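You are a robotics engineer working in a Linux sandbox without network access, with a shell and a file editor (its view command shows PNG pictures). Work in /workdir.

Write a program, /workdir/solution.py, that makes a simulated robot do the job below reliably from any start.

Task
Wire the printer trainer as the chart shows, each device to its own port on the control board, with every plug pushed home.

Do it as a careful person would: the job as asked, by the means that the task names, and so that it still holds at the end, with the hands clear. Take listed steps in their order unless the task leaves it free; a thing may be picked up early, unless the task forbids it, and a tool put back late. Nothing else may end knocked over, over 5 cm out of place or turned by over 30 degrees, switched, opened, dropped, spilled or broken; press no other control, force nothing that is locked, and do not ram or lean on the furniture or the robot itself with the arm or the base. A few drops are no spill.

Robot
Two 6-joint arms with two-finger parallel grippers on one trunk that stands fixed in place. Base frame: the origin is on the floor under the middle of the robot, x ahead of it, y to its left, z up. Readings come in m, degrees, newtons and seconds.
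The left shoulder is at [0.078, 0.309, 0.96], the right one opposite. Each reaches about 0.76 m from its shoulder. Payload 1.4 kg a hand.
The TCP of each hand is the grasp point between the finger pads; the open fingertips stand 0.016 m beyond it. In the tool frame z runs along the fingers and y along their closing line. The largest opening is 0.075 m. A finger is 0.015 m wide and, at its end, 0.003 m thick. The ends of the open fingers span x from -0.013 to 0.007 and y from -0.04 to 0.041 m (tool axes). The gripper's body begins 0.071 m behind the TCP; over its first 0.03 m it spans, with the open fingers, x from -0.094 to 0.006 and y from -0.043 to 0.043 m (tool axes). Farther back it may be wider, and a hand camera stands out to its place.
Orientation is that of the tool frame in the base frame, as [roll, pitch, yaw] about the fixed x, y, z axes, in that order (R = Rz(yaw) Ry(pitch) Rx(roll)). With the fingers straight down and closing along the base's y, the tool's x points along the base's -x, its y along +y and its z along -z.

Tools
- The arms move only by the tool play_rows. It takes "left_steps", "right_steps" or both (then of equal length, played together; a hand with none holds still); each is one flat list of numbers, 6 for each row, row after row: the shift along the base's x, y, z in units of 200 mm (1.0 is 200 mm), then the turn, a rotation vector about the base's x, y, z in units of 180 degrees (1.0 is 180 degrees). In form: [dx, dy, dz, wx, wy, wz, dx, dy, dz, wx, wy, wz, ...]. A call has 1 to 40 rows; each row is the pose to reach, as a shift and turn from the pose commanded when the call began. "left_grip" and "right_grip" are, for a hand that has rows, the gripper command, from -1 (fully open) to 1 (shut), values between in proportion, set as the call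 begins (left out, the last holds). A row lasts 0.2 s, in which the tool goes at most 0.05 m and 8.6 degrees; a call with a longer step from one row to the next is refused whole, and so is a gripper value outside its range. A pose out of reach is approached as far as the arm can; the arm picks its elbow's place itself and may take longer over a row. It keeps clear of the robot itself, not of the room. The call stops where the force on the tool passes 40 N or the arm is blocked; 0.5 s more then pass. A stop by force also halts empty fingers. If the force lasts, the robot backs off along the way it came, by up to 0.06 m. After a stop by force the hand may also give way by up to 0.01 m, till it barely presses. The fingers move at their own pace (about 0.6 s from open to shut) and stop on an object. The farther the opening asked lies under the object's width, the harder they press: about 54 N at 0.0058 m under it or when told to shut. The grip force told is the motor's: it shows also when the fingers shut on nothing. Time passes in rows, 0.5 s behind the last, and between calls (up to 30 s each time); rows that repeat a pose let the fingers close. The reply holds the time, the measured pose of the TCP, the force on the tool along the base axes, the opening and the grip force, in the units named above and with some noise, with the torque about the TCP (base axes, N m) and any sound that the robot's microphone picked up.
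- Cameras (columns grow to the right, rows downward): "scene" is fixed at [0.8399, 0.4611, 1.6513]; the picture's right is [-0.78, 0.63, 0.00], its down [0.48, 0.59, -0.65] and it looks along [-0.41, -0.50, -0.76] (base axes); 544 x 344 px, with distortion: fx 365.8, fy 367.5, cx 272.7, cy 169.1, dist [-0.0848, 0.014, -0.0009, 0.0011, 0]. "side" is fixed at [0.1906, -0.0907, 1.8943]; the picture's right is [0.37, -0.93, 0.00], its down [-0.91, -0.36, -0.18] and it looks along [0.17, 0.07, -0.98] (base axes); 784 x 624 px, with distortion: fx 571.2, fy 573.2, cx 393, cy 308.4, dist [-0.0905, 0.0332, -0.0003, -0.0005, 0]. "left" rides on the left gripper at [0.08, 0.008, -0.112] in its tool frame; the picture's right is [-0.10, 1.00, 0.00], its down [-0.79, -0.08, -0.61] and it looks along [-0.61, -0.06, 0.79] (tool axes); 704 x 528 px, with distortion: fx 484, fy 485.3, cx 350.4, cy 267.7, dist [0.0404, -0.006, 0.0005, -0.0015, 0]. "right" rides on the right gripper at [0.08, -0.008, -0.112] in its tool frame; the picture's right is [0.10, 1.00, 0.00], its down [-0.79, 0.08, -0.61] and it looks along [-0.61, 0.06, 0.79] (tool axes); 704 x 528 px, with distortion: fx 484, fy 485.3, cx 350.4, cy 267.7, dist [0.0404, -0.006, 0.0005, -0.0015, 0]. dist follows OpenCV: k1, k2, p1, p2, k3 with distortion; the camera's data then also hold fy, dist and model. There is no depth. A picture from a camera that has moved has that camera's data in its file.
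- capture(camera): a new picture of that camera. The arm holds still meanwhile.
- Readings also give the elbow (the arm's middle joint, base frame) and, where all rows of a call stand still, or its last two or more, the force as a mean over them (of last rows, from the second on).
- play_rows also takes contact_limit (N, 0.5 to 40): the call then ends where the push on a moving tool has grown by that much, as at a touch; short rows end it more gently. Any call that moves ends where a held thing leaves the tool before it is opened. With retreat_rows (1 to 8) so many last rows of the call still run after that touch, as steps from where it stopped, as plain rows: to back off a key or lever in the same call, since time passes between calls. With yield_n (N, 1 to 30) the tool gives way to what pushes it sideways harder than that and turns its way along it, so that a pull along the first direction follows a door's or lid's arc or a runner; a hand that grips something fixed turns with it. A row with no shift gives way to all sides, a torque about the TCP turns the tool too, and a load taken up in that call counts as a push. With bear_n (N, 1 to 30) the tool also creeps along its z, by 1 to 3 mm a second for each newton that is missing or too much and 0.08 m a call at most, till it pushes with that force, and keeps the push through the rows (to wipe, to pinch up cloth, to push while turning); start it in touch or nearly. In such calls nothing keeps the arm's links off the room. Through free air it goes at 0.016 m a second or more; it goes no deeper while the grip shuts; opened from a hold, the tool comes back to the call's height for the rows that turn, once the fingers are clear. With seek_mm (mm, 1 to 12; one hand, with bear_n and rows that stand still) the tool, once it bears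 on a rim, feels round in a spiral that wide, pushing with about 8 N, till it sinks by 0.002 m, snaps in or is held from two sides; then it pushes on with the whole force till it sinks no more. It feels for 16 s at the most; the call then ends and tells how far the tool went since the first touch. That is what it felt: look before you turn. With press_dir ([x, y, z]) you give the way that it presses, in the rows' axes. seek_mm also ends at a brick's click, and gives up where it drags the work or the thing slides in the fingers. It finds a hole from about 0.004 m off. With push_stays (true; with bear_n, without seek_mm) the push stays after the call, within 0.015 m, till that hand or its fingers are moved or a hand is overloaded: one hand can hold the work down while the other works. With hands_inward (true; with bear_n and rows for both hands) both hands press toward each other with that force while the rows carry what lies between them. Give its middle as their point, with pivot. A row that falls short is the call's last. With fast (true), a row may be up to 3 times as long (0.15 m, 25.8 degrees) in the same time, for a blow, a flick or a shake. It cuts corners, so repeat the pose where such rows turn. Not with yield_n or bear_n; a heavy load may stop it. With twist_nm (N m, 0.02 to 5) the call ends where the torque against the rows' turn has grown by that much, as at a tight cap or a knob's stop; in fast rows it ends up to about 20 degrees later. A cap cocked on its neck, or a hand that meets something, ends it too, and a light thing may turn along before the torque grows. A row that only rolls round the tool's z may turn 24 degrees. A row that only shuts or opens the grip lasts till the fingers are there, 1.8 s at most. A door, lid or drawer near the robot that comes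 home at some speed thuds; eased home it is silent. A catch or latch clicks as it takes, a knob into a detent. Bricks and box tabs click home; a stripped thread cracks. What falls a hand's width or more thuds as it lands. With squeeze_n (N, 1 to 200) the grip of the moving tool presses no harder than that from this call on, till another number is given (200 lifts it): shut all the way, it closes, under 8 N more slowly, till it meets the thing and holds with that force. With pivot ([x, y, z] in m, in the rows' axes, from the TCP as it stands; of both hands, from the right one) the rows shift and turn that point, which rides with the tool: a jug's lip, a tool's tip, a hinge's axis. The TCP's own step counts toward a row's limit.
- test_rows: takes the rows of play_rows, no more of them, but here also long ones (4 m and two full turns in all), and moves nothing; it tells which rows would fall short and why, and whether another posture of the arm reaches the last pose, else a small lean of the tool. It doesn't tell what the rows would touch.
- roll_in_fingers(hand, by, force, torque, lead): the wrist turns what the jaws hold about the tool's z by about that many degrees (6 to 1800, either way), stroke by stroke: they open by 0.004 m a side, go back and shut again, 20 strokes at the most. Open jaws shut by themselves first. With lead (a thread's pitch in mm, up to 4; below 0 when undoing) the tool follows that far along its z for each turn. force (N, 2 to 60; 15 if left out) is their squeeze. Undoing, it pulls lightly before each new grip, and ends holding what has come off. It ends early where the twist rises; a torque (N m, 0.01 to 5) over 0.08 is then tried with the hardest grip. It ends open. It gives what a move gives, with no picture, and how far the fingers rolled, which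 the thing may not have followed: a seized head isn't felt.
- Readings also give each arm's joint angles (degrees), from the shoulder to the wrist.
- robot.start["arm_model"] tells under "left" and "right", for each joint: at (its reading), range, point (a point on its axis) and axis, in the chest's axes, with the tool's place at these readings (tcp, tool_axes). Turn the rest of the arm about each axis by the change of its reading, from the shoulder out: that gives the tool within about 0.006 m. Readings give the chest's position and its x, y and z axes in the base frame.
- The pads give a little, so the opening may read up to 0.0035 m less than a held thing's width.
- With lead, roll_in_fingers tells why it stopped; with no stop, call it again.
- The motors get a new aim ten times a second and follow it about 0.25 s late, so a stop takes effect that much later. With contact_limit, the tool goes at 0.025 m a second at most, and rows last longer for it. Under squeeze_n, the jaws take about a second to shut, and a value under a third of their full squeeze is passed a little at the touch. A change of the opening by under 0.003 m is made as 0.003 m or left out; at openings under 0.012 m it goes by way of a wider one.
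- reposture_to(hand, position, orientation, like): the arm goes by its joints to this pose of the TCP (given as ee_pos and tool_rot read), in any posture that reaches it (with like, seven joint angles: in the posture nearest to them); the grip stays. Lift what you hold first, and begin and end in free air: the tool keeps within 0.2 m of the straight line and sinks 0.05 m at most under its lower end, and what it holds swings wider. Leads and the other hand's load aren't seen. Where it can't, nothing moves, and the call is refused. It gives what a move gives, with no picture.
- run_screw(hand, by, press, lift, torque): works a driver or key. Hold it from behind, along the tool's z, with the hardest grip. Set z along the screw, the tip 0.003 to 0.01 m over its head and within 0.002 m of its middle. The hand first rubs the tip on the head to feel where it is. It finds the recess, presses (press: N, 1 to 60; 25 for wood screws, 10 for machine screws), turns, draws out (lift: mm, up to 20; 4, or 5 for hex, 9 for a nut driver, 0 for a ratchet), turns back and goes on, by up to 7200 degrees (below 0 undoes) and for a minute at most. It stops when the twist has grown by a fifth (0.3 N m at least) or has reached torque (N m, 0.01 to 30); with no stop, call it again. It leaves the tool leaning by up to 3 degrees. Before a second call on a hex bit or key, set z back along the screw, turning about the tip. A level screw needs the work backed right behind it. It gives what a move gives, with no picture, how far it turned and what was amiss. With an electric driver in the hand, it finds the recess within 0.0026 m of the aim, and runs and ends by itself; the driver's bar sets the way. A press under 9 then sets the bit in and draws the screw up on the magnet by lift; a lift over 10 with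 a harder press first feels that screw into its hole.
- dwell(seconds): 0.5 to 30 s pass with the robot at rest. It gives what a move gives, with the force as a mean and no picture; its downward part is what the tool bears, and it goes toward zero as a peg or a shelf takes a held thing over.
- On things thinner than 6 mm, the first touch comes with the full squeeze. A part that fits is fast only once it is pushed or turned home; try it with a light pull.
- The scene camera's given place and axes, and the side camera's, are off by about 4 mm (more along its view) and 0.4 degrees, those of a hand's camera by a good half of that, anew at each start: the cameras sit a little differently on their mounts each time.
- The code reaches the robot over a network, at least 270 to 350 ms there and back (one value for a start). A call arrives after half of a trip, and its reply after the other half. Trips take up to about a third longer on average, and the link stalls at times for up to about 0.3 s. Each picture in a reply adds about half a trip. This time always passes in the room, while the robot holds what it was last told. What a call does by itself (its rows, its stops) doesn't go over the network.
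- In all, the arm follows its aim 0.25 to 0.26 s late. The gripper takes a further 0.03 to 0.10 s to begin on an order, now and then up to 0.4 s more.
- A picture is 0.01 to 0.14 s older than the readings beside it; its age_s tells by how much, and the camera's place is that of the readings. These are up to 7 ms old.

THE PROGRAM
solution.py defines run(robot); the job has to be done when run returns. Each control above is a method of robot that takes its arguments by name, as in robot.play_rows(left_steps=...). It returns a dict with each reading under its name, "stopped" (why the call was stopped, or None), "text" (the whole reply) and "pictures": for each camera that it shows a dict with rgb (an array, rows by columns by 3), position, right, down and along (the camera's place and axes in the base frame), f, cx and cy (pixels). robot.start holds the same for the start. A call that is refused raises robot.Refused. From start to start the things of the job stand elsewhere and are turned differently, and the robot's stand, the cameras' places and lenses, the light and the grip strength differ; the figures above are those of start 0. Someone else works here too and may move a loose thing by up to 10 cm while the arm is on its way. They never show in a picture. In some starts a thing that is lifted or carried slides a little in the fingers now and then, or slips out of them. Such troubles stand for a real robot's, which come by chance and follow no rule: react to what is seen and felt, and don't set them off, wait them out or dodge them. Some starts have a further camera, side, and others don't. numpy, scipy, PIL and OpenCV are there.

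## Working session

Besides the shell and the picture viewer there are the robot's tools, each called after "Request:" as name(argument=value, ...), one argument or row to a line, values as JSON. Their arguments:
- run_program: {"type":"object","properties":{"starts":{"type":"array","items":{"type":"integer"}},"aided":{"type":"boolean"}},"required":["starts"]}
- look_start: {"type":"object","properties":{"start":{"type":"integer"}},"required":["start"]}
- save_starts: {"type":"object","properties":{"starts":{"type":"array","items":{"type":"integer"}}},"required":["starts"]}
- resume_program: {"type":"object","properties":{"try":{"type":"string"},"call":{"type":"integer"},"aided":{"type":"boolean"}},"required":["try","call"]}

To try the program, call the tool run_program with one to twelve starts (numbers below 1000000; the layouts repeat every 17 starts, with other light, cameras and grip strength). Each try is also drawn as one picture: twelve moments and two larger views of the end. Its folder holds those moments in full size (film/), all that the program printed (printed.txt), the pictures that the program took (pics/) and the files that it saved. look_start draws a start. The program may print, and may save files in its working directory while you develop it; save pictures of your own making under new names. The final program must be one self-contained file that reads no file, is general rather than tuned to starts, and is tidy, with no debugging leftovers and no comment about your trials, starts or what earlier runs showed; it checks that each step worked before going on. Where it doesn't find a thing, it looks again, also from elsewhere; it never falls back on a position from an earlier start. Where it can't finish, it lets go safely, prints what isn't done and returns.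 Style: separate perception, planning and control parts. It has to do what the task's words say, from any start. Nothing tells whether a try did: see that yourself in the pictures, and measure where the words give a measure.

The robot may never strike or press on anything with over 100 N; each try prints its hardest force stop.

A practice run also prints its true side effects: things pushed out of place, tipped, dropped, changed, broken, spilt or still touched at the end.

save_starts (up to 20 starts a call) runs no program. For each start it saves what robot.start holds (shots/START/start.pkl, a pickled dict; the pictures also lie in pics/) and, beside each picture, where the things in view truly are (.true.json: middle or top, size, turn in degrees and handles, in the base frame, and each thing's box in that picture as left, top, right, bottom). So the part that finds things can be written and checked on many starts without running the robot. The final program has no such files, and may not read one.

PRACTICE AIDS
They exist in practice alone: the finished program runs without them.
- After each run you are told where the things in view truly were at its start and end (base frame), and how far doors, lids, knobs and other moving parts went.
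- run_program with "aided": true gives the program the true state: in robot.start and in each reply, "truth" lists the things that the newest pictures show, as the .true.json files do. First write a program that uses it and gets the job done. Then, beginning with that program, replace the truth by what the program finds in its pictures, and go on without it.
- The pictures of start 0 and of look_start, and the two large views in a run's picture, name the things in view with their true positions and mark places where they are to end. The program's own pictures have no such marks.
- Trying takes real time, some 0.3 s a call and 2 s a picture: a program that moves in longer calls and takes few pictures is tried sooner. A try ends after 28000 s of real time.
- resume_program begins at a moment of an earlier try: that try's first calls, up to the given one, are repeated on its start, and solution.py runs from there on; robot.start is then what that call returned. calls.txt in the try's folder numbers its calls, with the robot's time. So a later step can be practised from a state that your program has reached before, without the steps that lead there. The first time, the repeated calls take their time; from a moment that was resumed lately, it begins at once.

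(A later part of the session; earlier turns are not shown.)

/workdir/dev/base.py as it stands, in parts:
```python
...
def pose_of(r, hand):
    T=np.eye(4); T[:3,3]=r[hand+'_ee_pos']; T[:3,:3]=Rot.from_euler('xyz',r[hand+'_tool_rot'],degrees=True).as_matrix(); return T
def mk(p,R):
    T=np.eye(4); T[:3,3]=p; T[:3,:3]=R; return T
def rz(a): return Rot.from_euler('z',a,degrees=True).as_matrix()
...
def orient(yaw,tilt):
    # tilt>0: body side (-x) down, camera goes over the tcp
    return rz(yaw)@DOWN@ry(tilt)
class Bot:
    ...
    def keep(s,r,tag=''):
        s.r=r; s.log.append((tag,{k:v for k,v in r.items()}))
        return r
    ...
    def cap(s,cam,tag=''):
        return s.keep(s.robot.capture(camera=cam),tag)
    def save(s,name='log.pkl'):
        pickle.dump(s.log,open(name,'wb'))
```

View /workdir/runs/002_start0/film.png

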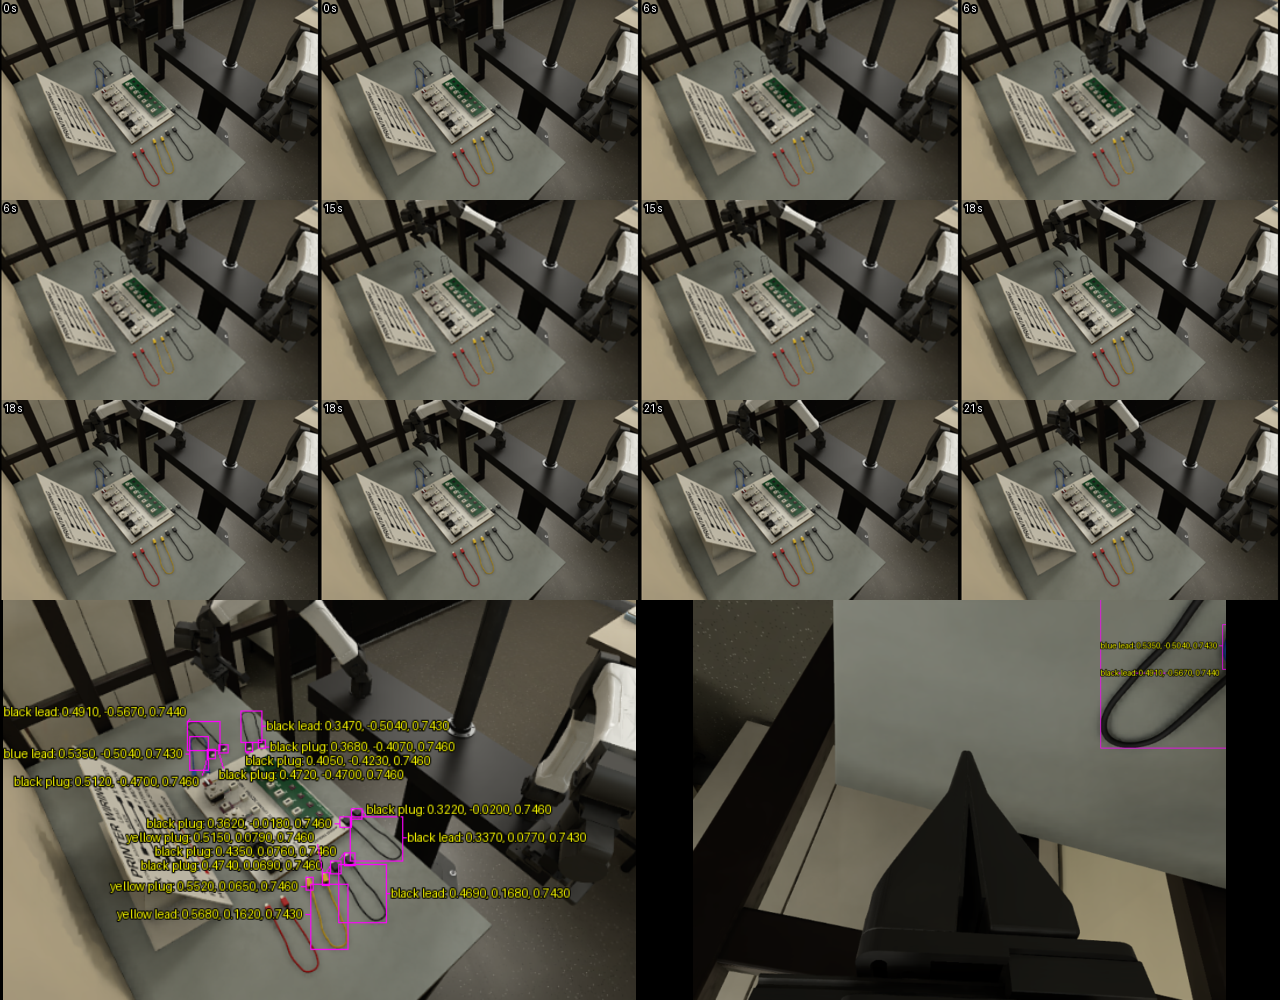

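```bash
cd /workdir; cat > dev/kin.py <<'E'
JOINTS=[0,1,3,4,5,6]
def rotm(w):
    th=np.linalg.norm(w)
    if th<1e-12: return np.eye(3)
    k=w/th; K=np.array([[0,-k[2],k[1]],[k[2],0,-k[0]],[-k[1],k[0],0]])
    return np.eye(3)+np.sin(th)*K+(1-np.cos(th))*K@K
def rotv(R): return Rot.from_matrix(R).as_rotvec()
class Kin:
    def __init__(s,start,hand):
        m=start['arm_model'][hand]; C=np.array(start['chest axes']).T; c=np.array(start['chest position'])
        C=np.eye(3); c=np.round(c,3)
        s.at=np.radians(m['at'])[JOINTS]; s.lim=np.radians(m['range'])[JOINTS]
        s.pt=np.array(m['point'])[JOINTS]@C.T+c; ax=np.array(m['axis'])[JOINTS]@C.T; s.ax=ax/np.linalg.norm(ax,axis=1)[:,None]
        U,_,V=np.linalg.svd(C@np.array(m['tool_axes']).T)
        s.T0=mk(C@np.array(m['tcp'])+c,U@V)
    def fk(s,q,full=False):
        R=np.eye(3); t=np.zeros(3); P=[];A=[]
        for i in range(6):
            P.append(R@s.pt[i]+t); A.append(R@s.ax[i])
            Ri=rotm(s.ax[i]*(q[i]-s.at[i])); t=t+R@(s.pt[i]-Ri@s.pt[i]); R=R@Ri
        T=mk(R@s.T0[:3,3]+t,R@s.T0[:3,:3])
        if not full: return T
        P=np.array(P);A=np.array(A)
        return T,np.vstack([np.cross(A,T[:3,3]-P).T,A.T]),P
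    def ik(s,T,q,iters=40,clip=True):
        q=q.copy()
        for _ in range(iters):
            M,J,_=s.fk(q,True); e=np.r_[T[:3,3]-M[:3,3],0.2*rotv(T[:3,:3]@M[:3,:3].T)]
            if np.linalg.norm(e)<2e-5: return q
            J[3:]*=0.2
            d=np.linalg.solve(J.T@J+1e-5*np.eye(6),J.T@e); d*=min(1,0.4/np.abs(d).max())
            q+=d
            if clip: q=np.clip(q,s.lim[:,0],s.lim[:,1])
        return None
def joints(r,hand): return np.radians(r[hand+'_joint angles'])[JOINTS]
E
cat > dev/t1.py <<'E'
exec(open('dev/base.py').read()); exec(open('dev/kin.py').read())
np.set_printoptions(precision=4,suppress=True,linewidth=200)
for s in [0,1,2]:
  st=pickle.load(open(f'shots/{s}/start.pkl','rb'))
  for h in ['left','right']:
    k=Kin(st,h); T,J,P=k.fk(np.radians([0,0,90,0,90,0]),True)
    print(h,T[:3],P,J[3:].T,sep='\n')
  break
k=Kin(st,'right')
for tag,r in pickle.load(open('runs/002_start0/log.pkl','rb')):
    if 'right_ee_pos' in r:
        T=k.fk(joints(r,'right')); M=pose_of(r,'right'); print((T[:3,3]-M[:3,3])*1e3,np.degrees(rotv(T[:3,:3]@M[:3,:3].T)))
    else:
        for c,p in r['pictures'].items():
            if c=='right':
                Rc=np.c_[p['right'],p['down'],p['along']]
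                print('  cam in tool',M[:3,:3].T@(p['position']-M[:3,3]),(M[:3,:3].T@Rc).T.ravel(),p['age_s'])
print(r['truth'])
E
python3 dev/t1.py
```

```text
left
[[ 0.0001  0.      1.      0.5653]
 [-0.      1.     -0.      0.3   ]
 [-1.     -0.      0.0001  1.24  ]]
[[0.06   0.3    0.9191]
 [0.08   0.3    0.96  ]
 [0.08   0.3    1.224 ]
 [0.325  0.2999 1.284 ]
 [0.399  0.3    1.3235]
 [0.4343 0.3    1.284 ]]
[[ 0.      0.     -1.    ]
 [-0.      1.      0.    ]
 [-0.      1.     -0.    ]
 [-0.      1.      0.    ]
 [-0.0001 -0.      1.    ]
 [-1.      0.     -0.0002]]
right
[[ 0.     -0.0001  1.      0.5652]
 [ 0.      1.      0.0001 -0.2999]
 [-1.      0.      0.      1.2401]]
[[ 0.06   -0.3     0.9191]
 [ 0.08   -0.3     0.96  ]
 [ 0.08   -0.2999  1.224 ]
 [ 0.3249 -0.3     1.284 ]
 [ 0.399  -0.3     1.3236]
 [ 0.4342 -0.2999  1.2841]]
[[ 0.      0.      1.    ]
 [-0.0001  1.      0.    ]
 [-0.0001  1.     -0.    ]
 [-0.0001  1.      0.    ]
 [ 0.      0.     -1.    ]
 [ 1.      0.0001  0.    ]]
[ 0.0973  0.2479 -0.09  ] [-0.0088 -0.0293  0.0065]
  cam in tool [ 0.0794 -0.0062 -0.1132] [ 0.0903  0.9959 -0.0014 -0.789   0.0706 -0.6103 -0.6078  0.0563  0.7922] 0.05
[0.2686 0.0862 0.3085] [-0.0174 -0.0617 -0.0221]
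  cam in tool [ 0.0785 -0.0075 -0.1113] [ 0.0974  0.9953 -0.0013 -0.785   0.076  -0.6148 -0.6118  0.0609  0.7887] 0.036
[ 0.1686  0.0876 -0.2035] [ 0.0568 -0.0062  0.0077]
  cam in tool [ 0.0775 -0.0069 -0.1101] [ 0.095   0.9955 -0.0005 -0.7787  0.074  -0.623  -0.6202  0.0596  0.7822] 0.046
[0.6318 0.0827 0.0676] [ 0.015  -0.0384  0.022 ]
  cam in tool [ 0.0789 -0.0076 -0.1117] [ 0.1026  0.9948 -0.0036 -0.7868  0.0789 -0.6122 -0.6085  0.0657  0.7908] 0.026
[ 0.0819 -0.1814  0.2363] [ 0.0122 -0.0292  0.0279]
[-0.0198 -0.1302  0.0059] [-0.0373 -0.0121 -0.1131]
  cam in tool [ 0.0804 -0.0067 -0.1119] [ 0.0908  0.9958 -0.0012 -0.7896  0.0713 -0.6094 -0.6068  0.0562  0.7928] 0.023
[ 0.0073 -0.225   0.0948] [-0.0792 -0.0155 -0.0657]
  cam in tool [ 0.0794 -0.0071 -0.1108] [ 0.0976  0.9952 -0.0034 -0.7844  0.0748 -0.6158 -0.6125  0.0628  0.788 ] 0.022
[0.3781 0.2589 0.3778] [-0.0282 -0.0611  0.0096]
  cam in tool [ 0.0795 -0.0068 -0.111 ] [ 0.0951  0.9955  0.0002 -0.7835  0.075  -0.6168 -0.614   0.0586  0.7871] 0.051
[{'name': 'black lead', 'centre': [0.337, 0.077, 0.743], 'corners': [[0.321, -0.005, 0.746], [0.361, -0.003, 0.746], [0.35, 0.141, 0.742], [0.318, 0.142, 0.742]], 'top_z': 0.746}, {'name': 'black plug', 'centre': [0.322, -0.02, 0.746], 'size': [0.017, 0.012, 0.035], 'yaw': -177.0, 'tilt': 90, 'foot_top_z': [0.74, 0.752]}, {'name': 'black plug', 'centre': [0.362, -0.018, 0.746], 'size': [0.017, 0.012, 0.035], 'yaw': -177.0, 'tilt': 90, 'foot_top_z': [0.74, 0.752]}, {'name': 'black lead', 'centre': [0.347, -0.504, 0.743], 'corners': [[0.331, -0.575, 0.742], [0.398, -0.437, 0.746], [0.362, -0.421, 0.746], [0.308, -0.564, 0.742]], 'top_z': 0.746}, {'name': 'black plug', 'centre': [0.368, -0.407, 0.746], 'size': [0.017, 0.012, 0.035], 'yaw': -23.0, 'tilt': 90, 'foot_top_z':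 [0.74, 0.752]}, {'name': 'black plug', 'centre': [0.405, -0.423, 0.746], 'size': [0.017, 0.012, 0.035], 'yaw': -23.0, 'tilt': 90, 'foot_top_z': [0.74, 0.752]}, {'name': 'black lead', 'centre': [0.469, 0.168, 0.743], 'corners': [[0.477, 0.085, 0.746], [0.496, 0.227, 0.742], [0.465, 0.236, 0.742], [0.437, 0.091, 0.746]], 'top_z': 0.746}, {'name': 'black plug', 'centre': [0.435, 0.076, 0.746], 'size': [0.017, 0.012, 0.035], 'yaw': 171.0, 'tilt': 90, 'foot_top_z': [0.74, 0.752]}, {'name': 'black plug', 'centre': [0.474, 0.069, 0.746], 'size': [0.017, 0.012, 0.035], 'yaw': 171.0, 'tilt': 90, 'foot_top_z': [0.74, 0.752]}, {'name': 'black lead', 'centre': [0.491, -0.567, 0.744], 'corners': [[0.478, -0.638, 0.742], [0.504, -0.639, 0.743], [0.512, -0.486, 0.747], [0.472, -0.485, 0.746]], 'top_z': 0.747}, {'name': 'black plug', 'centre': [0.472, -0.47, 0.746], 'size': [0.017, 0.012, 0.035], 'yaw': 0.0, 'tilt': 90, 'foot_top_z': [0.74, 0.752]}, {'name': 'black plug', 'centre': [0.512, -0.47, 0.746], 'size': [0.017, 0.012, 0.035], 'yaw': 0.0, 'tilt': 88, 'foot_top_z': [0.74, 0.753]}, {'name': 'yellow lead', 'centre': [0.568, 0.162, 0.743], 'corners': [[0.557, 0.079, 0.746], [0.604, 0.218, 0.742], [0.578, 0.228, 0.742], [0.52, 0.093, 0.746]], 'top_z': 0.746}, {'name': 'yellow plug', 'centre': [0.515, 0.079, 0.746], 'size': [0.013, 0.012, 0.035], 'yaw': 159.0, 'tilt': 90, 'foot_top_z': [0.74, 0.752]}, {'name': 'yellow plug', 'centre': [0.552, 0.065, 0.746], 'size': [0.013, 0.012, 0.035], 'yaw': 159.0, 'tilt': 90, 'foot_top_z': [0.74, 0.752]}, {'name': 'blue lead', 'centre': [0.535, -0.504, 0.743], 'corners': [[0.526, -0.569, 0.742], [0.588, -0.438, 0.746], [0.551, -0.421, 0.746], [0.497, -0.56, 0.742]], 'top_z': 0.746}]
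```

View /workdir/runs/002_start0/pics/007_right.png

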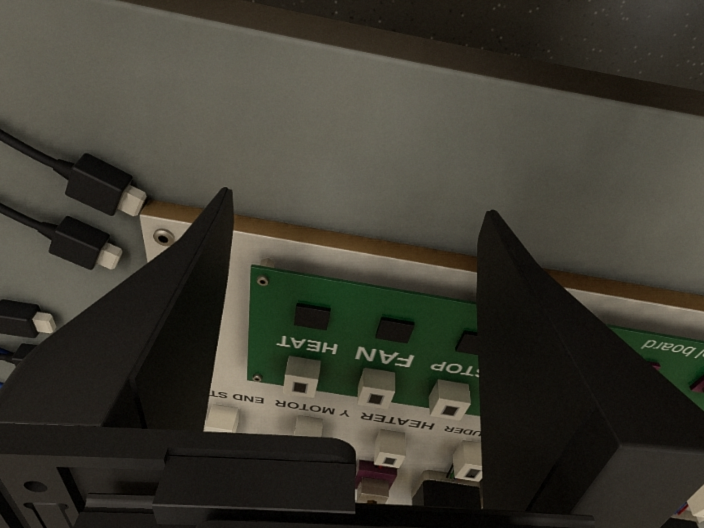

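View /workdir/runs/002_start0/pics/009_right.png

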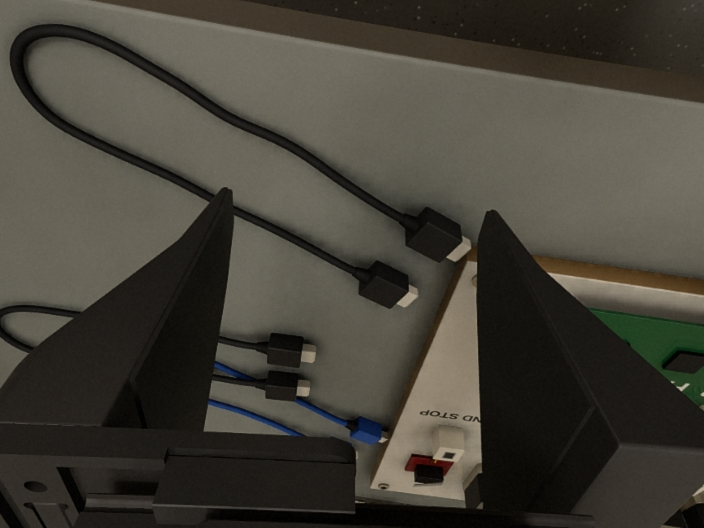

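```bash
cd /workdir; cat > dev/bot2.py <<'E'
class Bot2(Bot):
    def __init__(s,robot):
        super().__init__(robot)
        s.kin={h:Kin(robot.start,h) for h in ('left','right')} if 'arm_model' in robot.start else None
        s.q={h:joints(robot.start,h) for h in ('left','right')}
    def solve(s,hand,T):
        k=s.kin[hand]
        for q0 in (s.q[hand],np.radians([0,50,90,40,90,0])):
            q=k.ik(T,q0)
            if q is not None and np.all(q>k.lim[:,0]+0.02) and np.all(q<k.lim[:,1]-0.02): return q
        return None
    def goq(s,hand,q,grip=None,hold=1,tag='',speed=1.0,**kw):
        k=s.kin[hand]; q0=s.q[hand]; A=k.fk(q0)
        n=1
        while True:
            Ts=[k.fk(q0+(q-q0)*i/n) for i in range(n+1)]
            if all(np.linalg.norm(a[:3,3]-b[:3,3])<0.045*speed and np.linalg.norm(rotv(a[:3,:3]@b[:3,:3].T))<0.14*speed for a,b in zip(Ts,Ts[1:])): break
            n+=1
        rows=[np.r_[(T[:3,3]-A[:3,3])/0.2,rotv(T[:3,:3]@A[:3,:3].T)/np.pi] for T in Ts[1:]]; rows+=[rows[-1]]*hold
        a={hand+'_steps':[float(x) for x in np.concatenate(rows)]}
        if grip is not None: a[hand+'_grip']=grip
        r=s.robot.play_rows(**a,**kw); r['qcmd']=q.copy(); r['hand']=hand; s.keep(r,tag)
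        s.q[hand]=q.copy(); s.cmd[hand]=k.fk(q); M=pose_of(r,hand)
        print(tag,hand,'t',r['time_s'],'err',np.round((M[:3,3]-s.cmd[hand][:3,3])*1e3,1),'dq',np.round(np.degrees(joints(r,hand)-q),1),'q',np.round(np.degrees(q)),'F',r[hand+'_ft_force'],'gap',r[hand+'_finger_gap'],r['stopped'],[x for x in r if 'reach' in x or 'sound' in x or 'heard' in x])
        return r
    def go(s,hand,T,**kw):
        q=s.solve(hand,T)
        if q is None: print('UNREACHABLE',hand,np.round(T[:3,3],3)); return None
        return s.goq(hand,q,**kw)
def view(target,dist,yaw,tilt):
    R=orient(yaw,tilt); a=R@np.array([-0.61,0,0.79]); c=np.array(target)-dist*a
    return mk(c-R@np.array([0.08,0,-0.112]),R)
E
cat > dev/e2.py <<'E'
def run(robot):
    b=Bot2(robot)
    c=np.array([0.44,-0.22,0.755])
    def shot(hand,t,d,yaw,tilt):
        T=view(t,d,yaw,tilt)
        if b.go(hand,T,hold=3,tag='v') is not None: b.cap(hand)
    for t,d,yaw,tilt in [(c,0.40,0,0),(c,0.36,0,15),(c,0.32,0,30),(c+[0,0.08,0],0.25,0,30),(c+[0,-0.08,0],0.25,0,30),(c+[0.03,0,0],0.25,0,30),
          (c+[0.03,0.1,0],0.22,30,20),(c+[-0.05,0.08,0],0.2,0,35),(c+[-0.05,0,0],0.2,0,35),(c+[-0.05,-0.08,0],0.2,0,35),(c+[0.03,-0.1,0],0.21,0,25),
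          (c,0.3,80,0),(c+[0,-0.08,0],0.25,80,-20),(c+[0,0.08,0],0.25,90,-15),(c,0.3,0,-20),(c+[0,0.1,0],0.3,-60,20),(c,0.3,-80,10),(c+[0,-0.1,0],0.25,-90,-10),
          ([0.49,-0.47,0.746],0.22,-90,30),([0.49,-0.47,0.746],0.18,-90,10),([0.49,-0.47,0.746],0.2,0,10),([0.49,-0.47,0.746],0.22,-90,-15)]:
        shot('right',t,d,yaw,tilt)
    b.go('right',mk([0.3,-0.5,0.95],orient(-30,0)))
    for t,d,yaw,tilt in [([0.45,0.1,0.74],0.4,-30,0),([0.45,0.1,0.74],0.3,-30,20),(c+[0,0.1,0],0.35,-50,0),(c,0.35,-60,-10),(c+[0,0.1,0],0.25,-90,-10),(c+[0,0.1,0],0.25,0,0),([0.45,0.08,0.74],0.25,70,25)]:
        shot('left',t,d,yaw,tilt)
    b.save()
E
cat dev/base.py dev/kin.py dev/bot2.py dev/e2.py > solution.py
```

```text
(no output)
```

Request:
run_program(
  starts=[0],
)

```text
start 0: the program ran to its end; ended at 61 s after 33 calls; force stops 0; side effects: none; picture: runs/003_start0/film.png
truly, at the start (base frame, m): black lead middle [0.337, 0.077, 0.743]; black plug middle [0.322, -0.02, 0.746], turned -177.0 degrees; black plug middle [0.362, -0.018, 0.746], turned -177.0 degrees; black lead middle [0.347, -0.504, 0.743]; black plug middle [0.368, -0.407, 0.746], turned -23.0 degrees; black plug middle [0.405, -0.423, 0.746], turned -23.0 degrees; black lead middle [0.469, 0.168, 0.743]; black plug middle [0.435, 0.076, 0.746], turned 171.0 degrees; black plug middle [0.474, 0.069, 0.746], turned 171.0 degrees; black lead middle [0.491, -0.567, 0.744]; black plug middle [0.472, -0.47, 0.746], turned 0.0 degrees; black plug middle [0.512, -0.47, 0.746], turned 0.0 degrees; yellow lead middle [0.568, 0.162, 0.743]; yellow plug middle [0.515, 0.079, 0.746], turned 159.0 degrees; yellow plug middle [0.552, 0.065, 0.746], turned 159.0 degrees; blue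 lead middle [0.535, -0.504, 0.743]
truly, at the end (base frame, m): black lead middle [0.337, 0.077, 0.743]; black plug middle [0.322, -0.02, 0.746], turned -177.0 degrees; black plug middle [0.362, -0.018, 0.746], turned -177.0 degrees; black lead middle [0.347, -0.504, 0.743]; black plug middle [0.368, -0.407, 0.746], turned -23.0 degrees; black plug middle [0.405, -0.423, 0.746], turned -23.0 degrees; black lead middle [0.469, 0.168, 0.743]; black plug middle [0.435, 0.076, 0.746], turned 171.0 degrees; black plug middle [0.474, 0.069, 0.746], turned 171.0 degrees; black lead middle [0.491, -0.567, 0.744]; black plug middle [0.472, -0.47, 0.746], turned 0.0 degrees; black plug middle [0.512, -0.47, 0.746], turned 0.0 degrees; yellow lead middle [0.568, 0.162, 0.743]; yellow plug middle [0.515, 0.079, 0.746], turned 159.0 degrees; yellow plug middle [0.552, 0.065, 0.746], turned 159.0 degrees; blue lead middle [0.535, -0.504, 0.743]
NREACHABLE right [ 0.382 -0.22   0.817]
UNREACHABLE right [ 0.382 -0.3    0.817]
UNREACHABLE right [ 0.449 -0.32   0.824]
v right t 7.0 err [-8.2  2.5  2.4] dq [ 0.3 -1.1  1.1  0.8 -0.3  0.9] q [  3.  25.  97.  58.  90. -77.] F [-5.4, 0.4, -1.0] gap 0.0749 None []
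v right t 9.6 err [ 0.7 -4.5 10. ] dq [-0.  -1.3 -0.5  0.8  1.3  1. ] q [-17.  33. 101.  49.  70. -98.] F [-0.4, 0.0, 1.8] gap 0.0749 None []
v right t 12.6 err [-8.5  0.7  1.8] dq [-0.  -1.1  1.3  0.7 -0.8 -0.9] q [ 10.  32. 100.  45.  75. -80.] F [-4.8, 0.0, 0.7] gap 0.0749 None []
v right t 17.1 err [-1.2  0.4 -1.9] dq [-0.3  1.  -0.6  0.6 -1.  -0.8] q [ 20.  -3. 141.  22.  97.  18.] F [5.0, 0.0, -0.4] gap 0.0749 None []
v right t 21.1 err [-1.  -3.   1.6] dq [-0.  -1.2  1.1 -0.8  0.9 -0.7] q [19. 38. 76. 70. 70. 79.] F [-7.9, -2.0, -1.5] gap 0.0749 None []
v right t 23.9 err [-3.4  3.  -5. ] dq [ 0.3  1.4 -0.7  0.9 -0.7 -0.9] q [13. 28. 91. 60. 80. 93.] F [6.1, 2.2, 0.6] gap 0.0749 None []
v right t 26.6 err [2.8 5.9 9.8] dq [ 0.5 -0.9 -1.1  1.  -0.8 -0.7] q [  8.  32.  98.  51. 100.  98.] F [-0.5, -0.3, 1.9] gap 0.0749 None []
UNREACHABLE right [ 0.49  -0.454  0.827]
v right t 29.9 err [ 0.  -8.1  6.6] dq [-0.6 -1.5  0.8 -0.6  1.   0.6] q [-27.  60.  62.  62.  81.  63.] F [-9.2, 4.4, 0.7] gap 0.0749 None []
v right t 34.4 err [ 3.8 -0.4  7.8] dq [-0.4 -1.4  0.4 -0.5 -0.9  0.9] q [-20.  66.  46.  77.  93. -20.] F [-9.7, 3.0, -0.1] gap 0.0749 None []
v right t 39.0 err [ -6.3   1.8 -12.5] dq [-0.4  1.8 -0.2  0.4 -1.1 -0.9] q [-13.  46.  83.  48. 105.  76.] F [6.3, -1.9, -2.2] gap 0.0749 None []
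 right t 42.2 err [ 5.6 -4.6 -1.4] dq [ 0.3  1.4 -1.5 -0.2  1.1  1.6] q [-39.  19.  90.  72.  90.  -9.] F [4.8, -3.1, 0.4] gap 0.0749 None []
v left t 45.1 err [ 2.  -3.1  7.6] dq [ 0.2 -0.5 -1.3  0.8 -0.3 -0.5] q [ 26.  11. 101.  68.  90.  -4.] F [0.7, 0.3, 2.6] gap 0.0749 None []
UNREACHABLE left [0.403 0.127 0.893]
v left t 48.2 err [-5.  -3.2  3.7] dq [ 0.5 -1.4  1.6 -0.8 -0.7 -0.4] q [47. 52. 44. 85. 90. -3.] F [-7.2, 7.3, -2.7] gap 0.0749 None []
v left t 50.7 err [-4.3  4.8  5.3] dq [ 0.  -1.3  1.2  0.8  0.4  0.8] q [52. 55. 43. 72. 89. -8.] F [-6.3, 8.6, -2.2] gap 0.0749 None []
v left t 53.5 err [-0.4  0.5  9. ] dq [ 0.1 -1.2  0.2  0.4  0.7  0.9] q [ 43.  63.  43.  67.  83. -47.] F [-4.9, 3.6, 0.6] gap 0.0749 None []
UNREACHABLE left [ 0.368 -0.12   0.84 ]
v left t 59.8 err [ -1.8   1.3 -12.8] dq [ 0.2  2.1 -1.2  0.7  1.  -0.8] q [19. 45. 80. 55. 65. 89.] F [7.2, -2.2, -1.1] gap 0.0749 None []
```

```bash
cd /workdir; cat > dev/mont.py <<'E'
import sys,glob,os
from PIL import Image, ImageDraw
# usage: mont.py out cols scale files...
out=sys.argv[1]; cols=int(sys.argv[2]); sc=float(sys.argv[3]); fs=sys.argv[4:]
ims=[Image.open(f).convert('RGB') for f in fs]; ims=[i.resize((int(i.width*sc),int(i.height*sc)),Image.LANCZOS) for i in ims]
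w=max(i.width for i in ims); h=max(i.height for i in ims)
M=Image.new('RGB',(w*cols,h*((len(ims)+cols-1)//cols)))
for k,(i,f) in enumerate(zip(ims,fs)):
    ImageDraw.Draw(i).text((3,3),os.path.basename(f),fill=(255,255,0)); M.paste(i,((k%cols)*w,(k//cols)*h))
M.save(out)
E
python3 dev/mont.py /tmp/a.png 4 0.6 $(ls runs/003_start0/pics/*.png | grep -v 000_)
```

```text
(no output)
```

View /tmp/a.png

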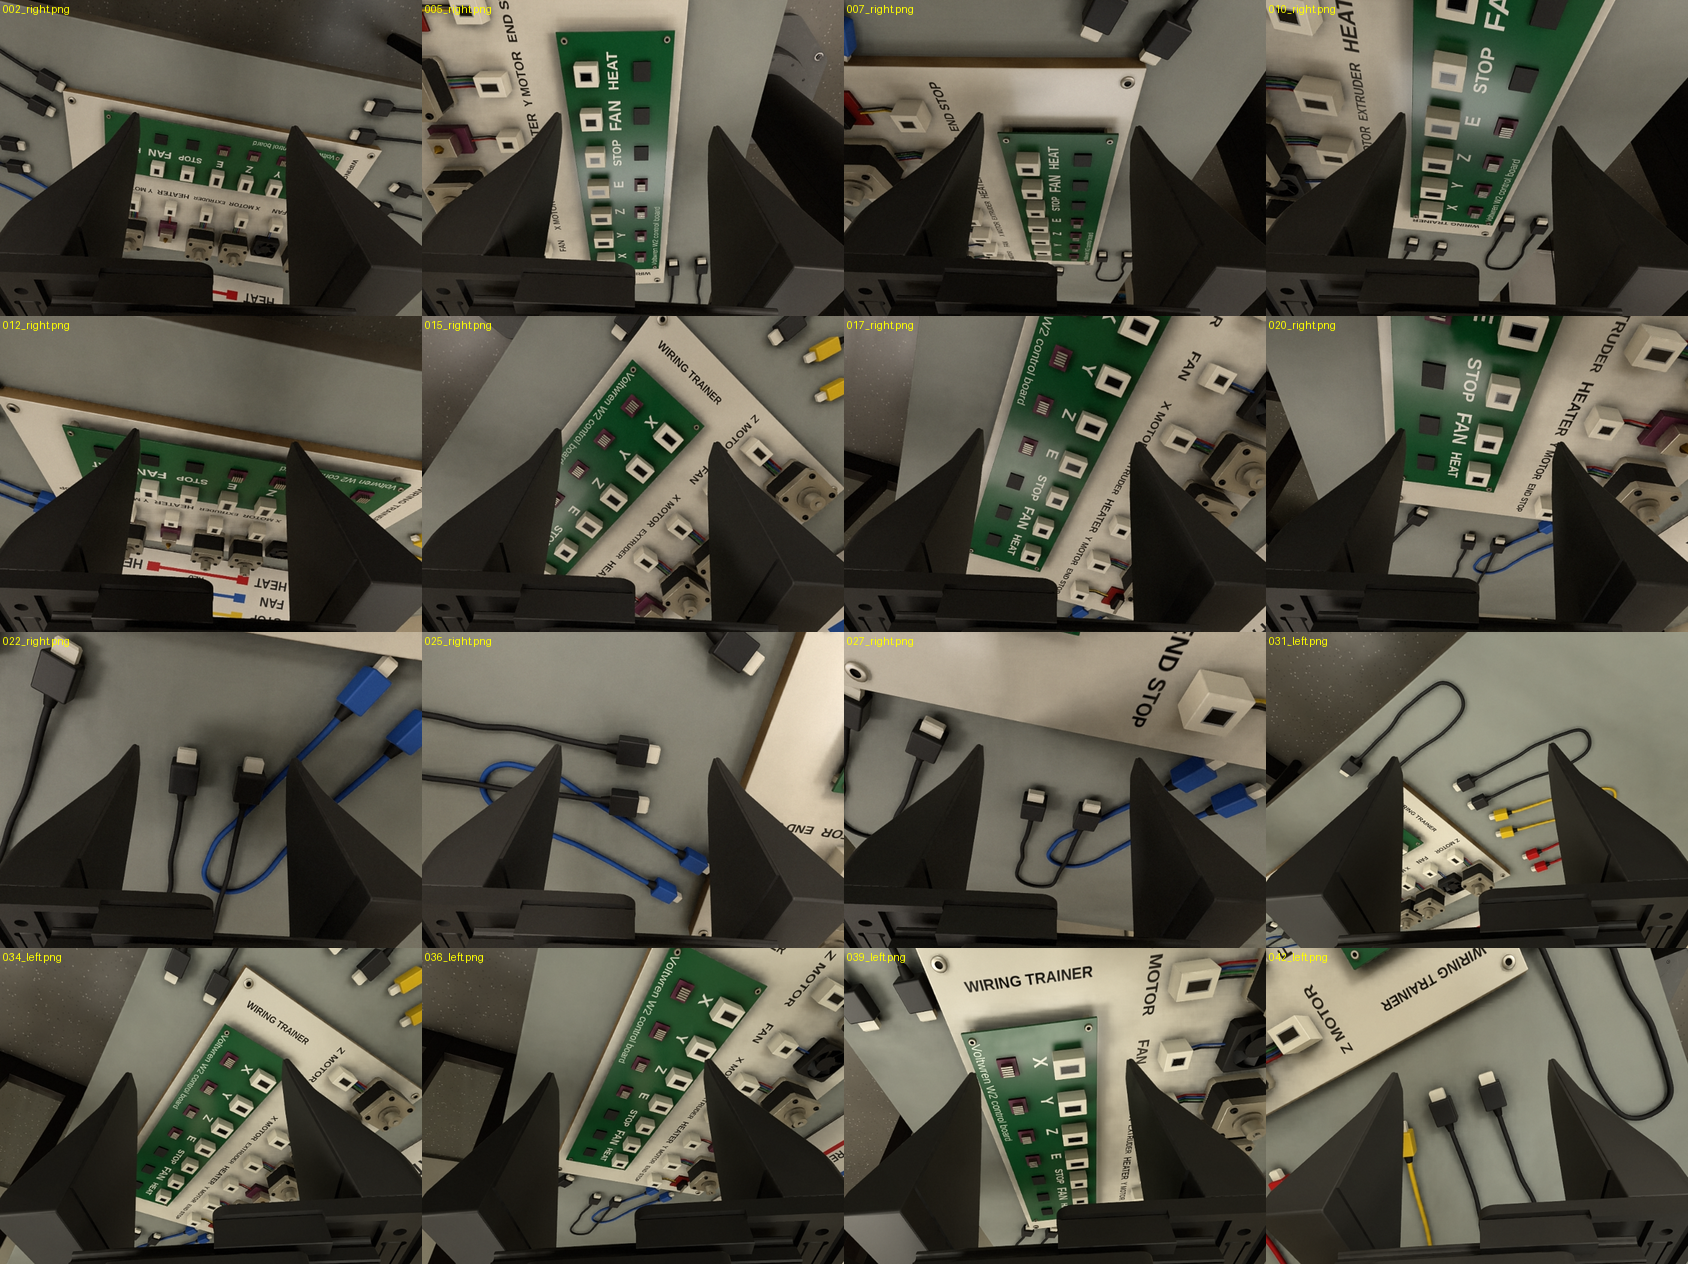

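```bash
cd /workdir; python3 - <<'E'
from PIL import Image
P='runs/003_start0/pics/'
c=[('027_right',(530,50,690,190)),('020_right',(560,0,704,126)),('039_left',(310,130,470,270)),('039_left',(520,10,680,150)),('022_right',(270,160,470,335)),('022_right',(530,20,704,172)),('022_right',(20,0,180,140)),('027_right',(280,240,460,397)),('025_right',(290,150,420,264))]
M=Image.new('RGB',(1440,1260))
for k,(f,b) in enumerate(c):
    im=Image.open(P+f+'.png').convert('RGB').crop(b).resize((480,420),Image.BICUBIC).point(lambda v:255*(v/255)**0.7)
    M.paste(im,((k%3)*480,(k//3)*420))
M.save('/tmp/a.png')
E
```

```text
(no output)
```

View /tmp/a.png

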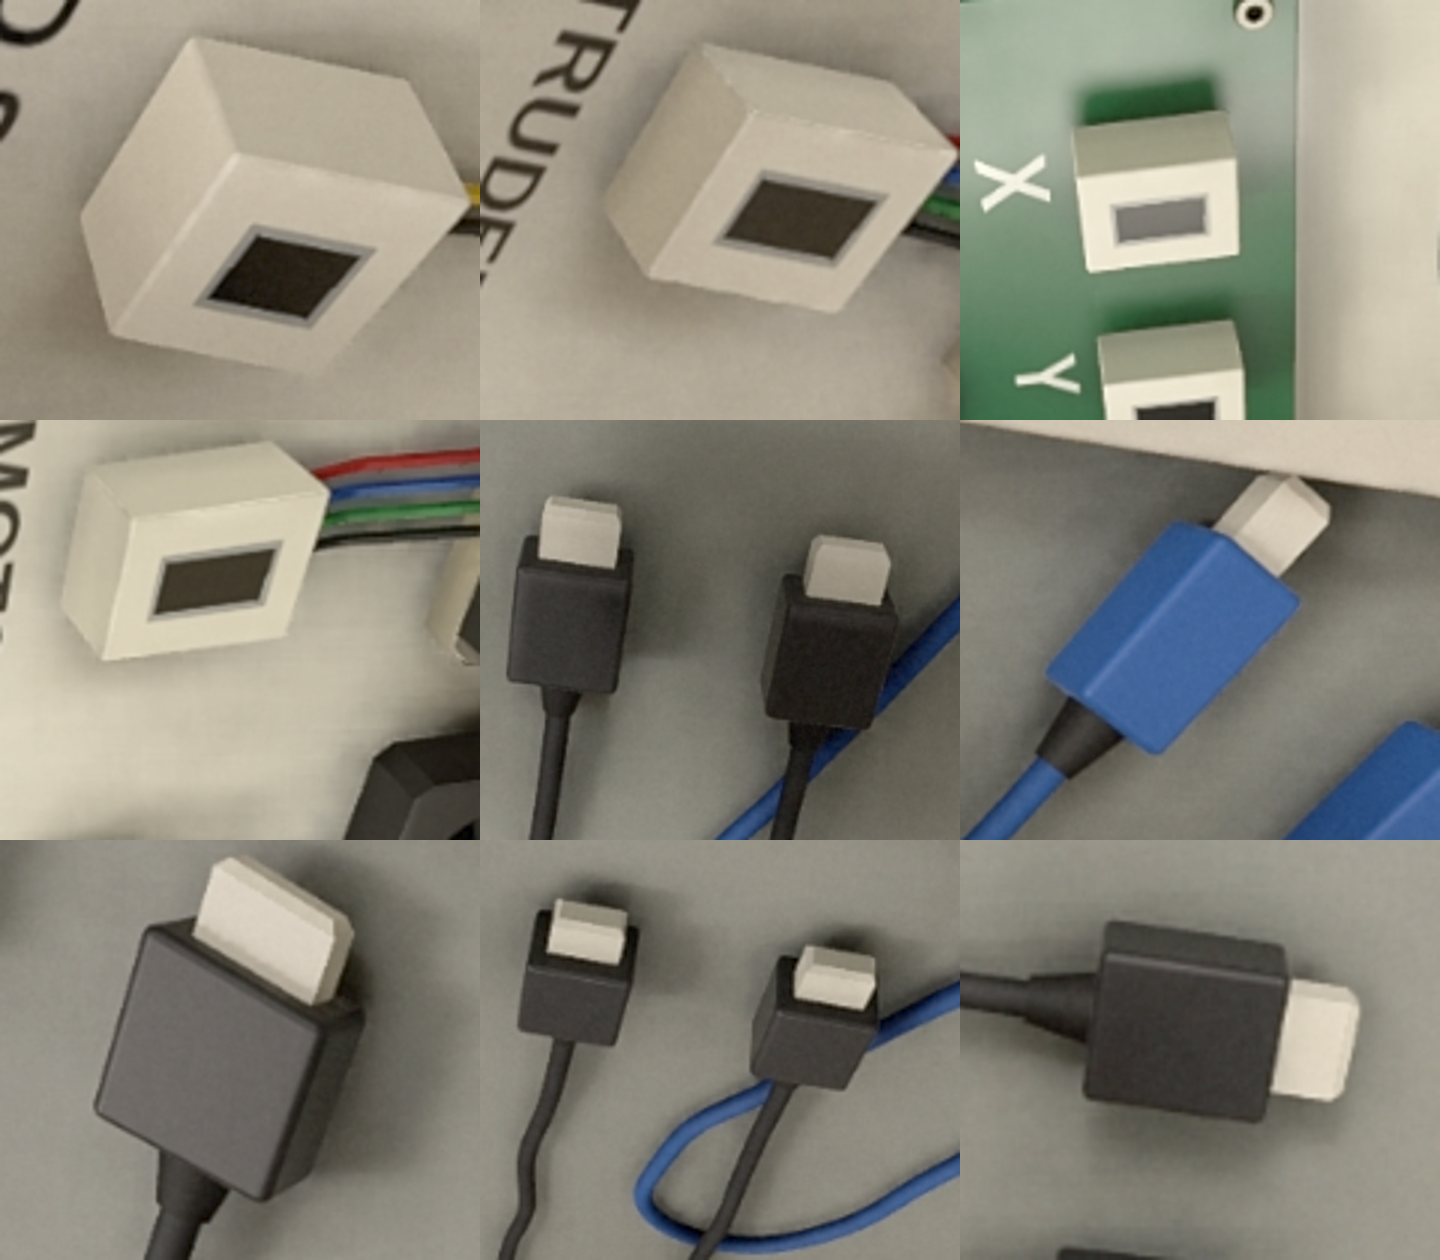

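```bash
cd /workdir; cat > dev/cam.py <<'E'
import cv2
class Cam:
    def __init__(s,p):
        s.rgb=p.get('rgb'); s.K=np.array([[p['f'],0,p['cx']],[0,p.get('fy',p['f']),p['cy']],[0,0,1.]]); s.dist=np.array(p.get('dist',np.zeros(5)),float)
        U,_,V=np.linalg.svd(np.c_[p['right'],p['down'],p['along']]); s.T=mk(p['position'],U@V)
    def proj(s,P,T=None):
        T=s.T if T is None else T
        c=(np.asarray(P,float)-T[:3,3])@T[:3,:3]; z=np.maximum(c[...,2],1e-3); x=c[...,0]/z; y=c[...,1]/z
        r=np.minimum(x*x+y*y,2); k1,k2,p1,p2,k3=s.dist; g=1+r*(k1+r*(k2+r*k3))
        return np.stack([(x*g+2*p1*x*y+p2*(r+2*x*x))*s.K[0,0]+s.K[0,2],(y*g+p1*(r+2*y*y)+2*p2*x*y)*s.K[1,1]+s.K[1,2]],-1)
    def rays(s,uv,T=None):
        T=s.T if T is None else T
        n=cv2.undistortPoints(np.asarray(uv,float).reshape(-1,1,2),s.K,s.dist).reshape(-1,2)
        return np.c_[n,np.ones(len(n))]@T[:3,:3].T
    def onz(s,uv,z,T=None):
        T=s.T if T is None else T
        d=s.rays(uv,T); return T[:3,3]+d*((z-T[2,3])/d[:,2])[:,None]
E
cat > dev/t2.py <<'E'
for f in ['base','kin','cam']: exec(open(f'dev/{f}.py').read())
np.set_printoptions(precision=1,suppress=True,linewidth=200)
st=pickle.load(open('shots/0/start.pkl','rb')); c=Cam(st['pictures']['side'])
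f=lambda p,z: c.onz((np.array(p)+0.5)/3-0.5+[280,20],z)
pl=f([(447,523),(978,725),(858,1087),(304,873)],0.752); o=pl.mean(0); d=(pl[0]-pl[1]+pl[3]-pl[2]); yaw=np.degrees(np.arctan2(-d[0],d[1])); print(o*1e3,yaw); R=rz(yaw); o[2]=0.74
g=lambda P:(P-o)@R*1e3
print(g(pl)); print(g(f([(425,764),(839,922),(798,1046),(379,884)],0.758)))
print(g(f([(456,803),(512,824),(567,846),(623,867),(680,888),(736,911),(792,933)],0.77)))
print(g(f([(436,675),(511,703),(586,733),(662,762),(738,791),(814,821),(890,850)],0.765)))
print(g(f([(432,864),(487,886),(543,908),(598,930),(654,951),(711,973),(767,995)],0.761)))
print(g(f([(453,537),(962,732),(849,1069),(322,862)],0.753)))
print(g(f([(466,591),(540,630),(618,650),(695,680),(762,718),(848,737),(907,786)],0.776)))
print('chart',g(f([(497,435),(1035,683)],0.745)),g(f([(640,40),(1296,334)],0.93)))
print(f([(250,759),(281,710),(288,654),(326,612),(1004,997),(1023,942)],0.752)*1e3)
E
python3 dev/t2.py
```

```text
[ 510.6 -190.7  752. ] 0.14054864920343063
[[ 134.9  198.2   12. ]
 [ 134.2 -199.3   12. ]
 [-134.2 -198.6   12. ]
 [-134.9  199.6   12. ]]
[[ -35.7  150.1   18. ]
 [ -34.9 -149.7   18. ]
 [-124.1 -150.4   18. ]
 [-124.4  149.4   18. ]]
[[ -56.2  120.6   30. ]
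 [ -55.8   80.5   30. ]
 [ -56.4   40.9   30. ]
 [ -56.     1.    30. ]
 [ -55.4  -39.5   30. ]
 [ -56.3  -79.7   30. ]
 [ -56.5 -119.7   30. ]]
[[  23.8  165.1   25. ]
 [  24.1  110.3   25. ]
 [  23.1   55.3   25. ]
 [  23.2    0.1   25. ]
 [  23.2  -55.    25. ]
 [  22.7 -110.2   25. ]
 [  22.9 -165.3   25. ]]
[[ -99.2  120.9   21. ]
 [ -99.6   81.2   21. ]
 [ -99.9   40.9   21. ]
 [-100.3    1.4   21. ]
 [ -99.9  -38.5   21. ]
 [ -99.8  -79.2   21. ]
 [-100.  -119.2   21. ]]
[[ 126.3  190.5   13. ]
 [ 124.8 -189.9   13. ]
 [-125.2 -188.8   13. ]
 [-123.6  191.    13. ]]
[[  83.9  166.6   36. ]
 [  76.4  109.7   36. ]
 [  82.8   55.1   36. ]
 [  82.3   -1.    36. ]
 [  73.9  -52.4   36. ]
 [  83.2 -111.6   36. ]
 [  65.7 -160.    36. ]]
chart [[ 214.   189.     5. ]
 [ 181.7 -230.5    5. ]] [[ 420.4  183.9  190. ]
 [ 384.  -269.8  190. ]]
[[ 435.1   72.5  752. ]
 [ 475.1   65.8  752. ]
 [ 514.2   76.3  752. ]
 [ 552.3   63.   752. ]
 [ 470.7 -464.1  752. ]
 [ 511.3 -465.1  752. ]]
```

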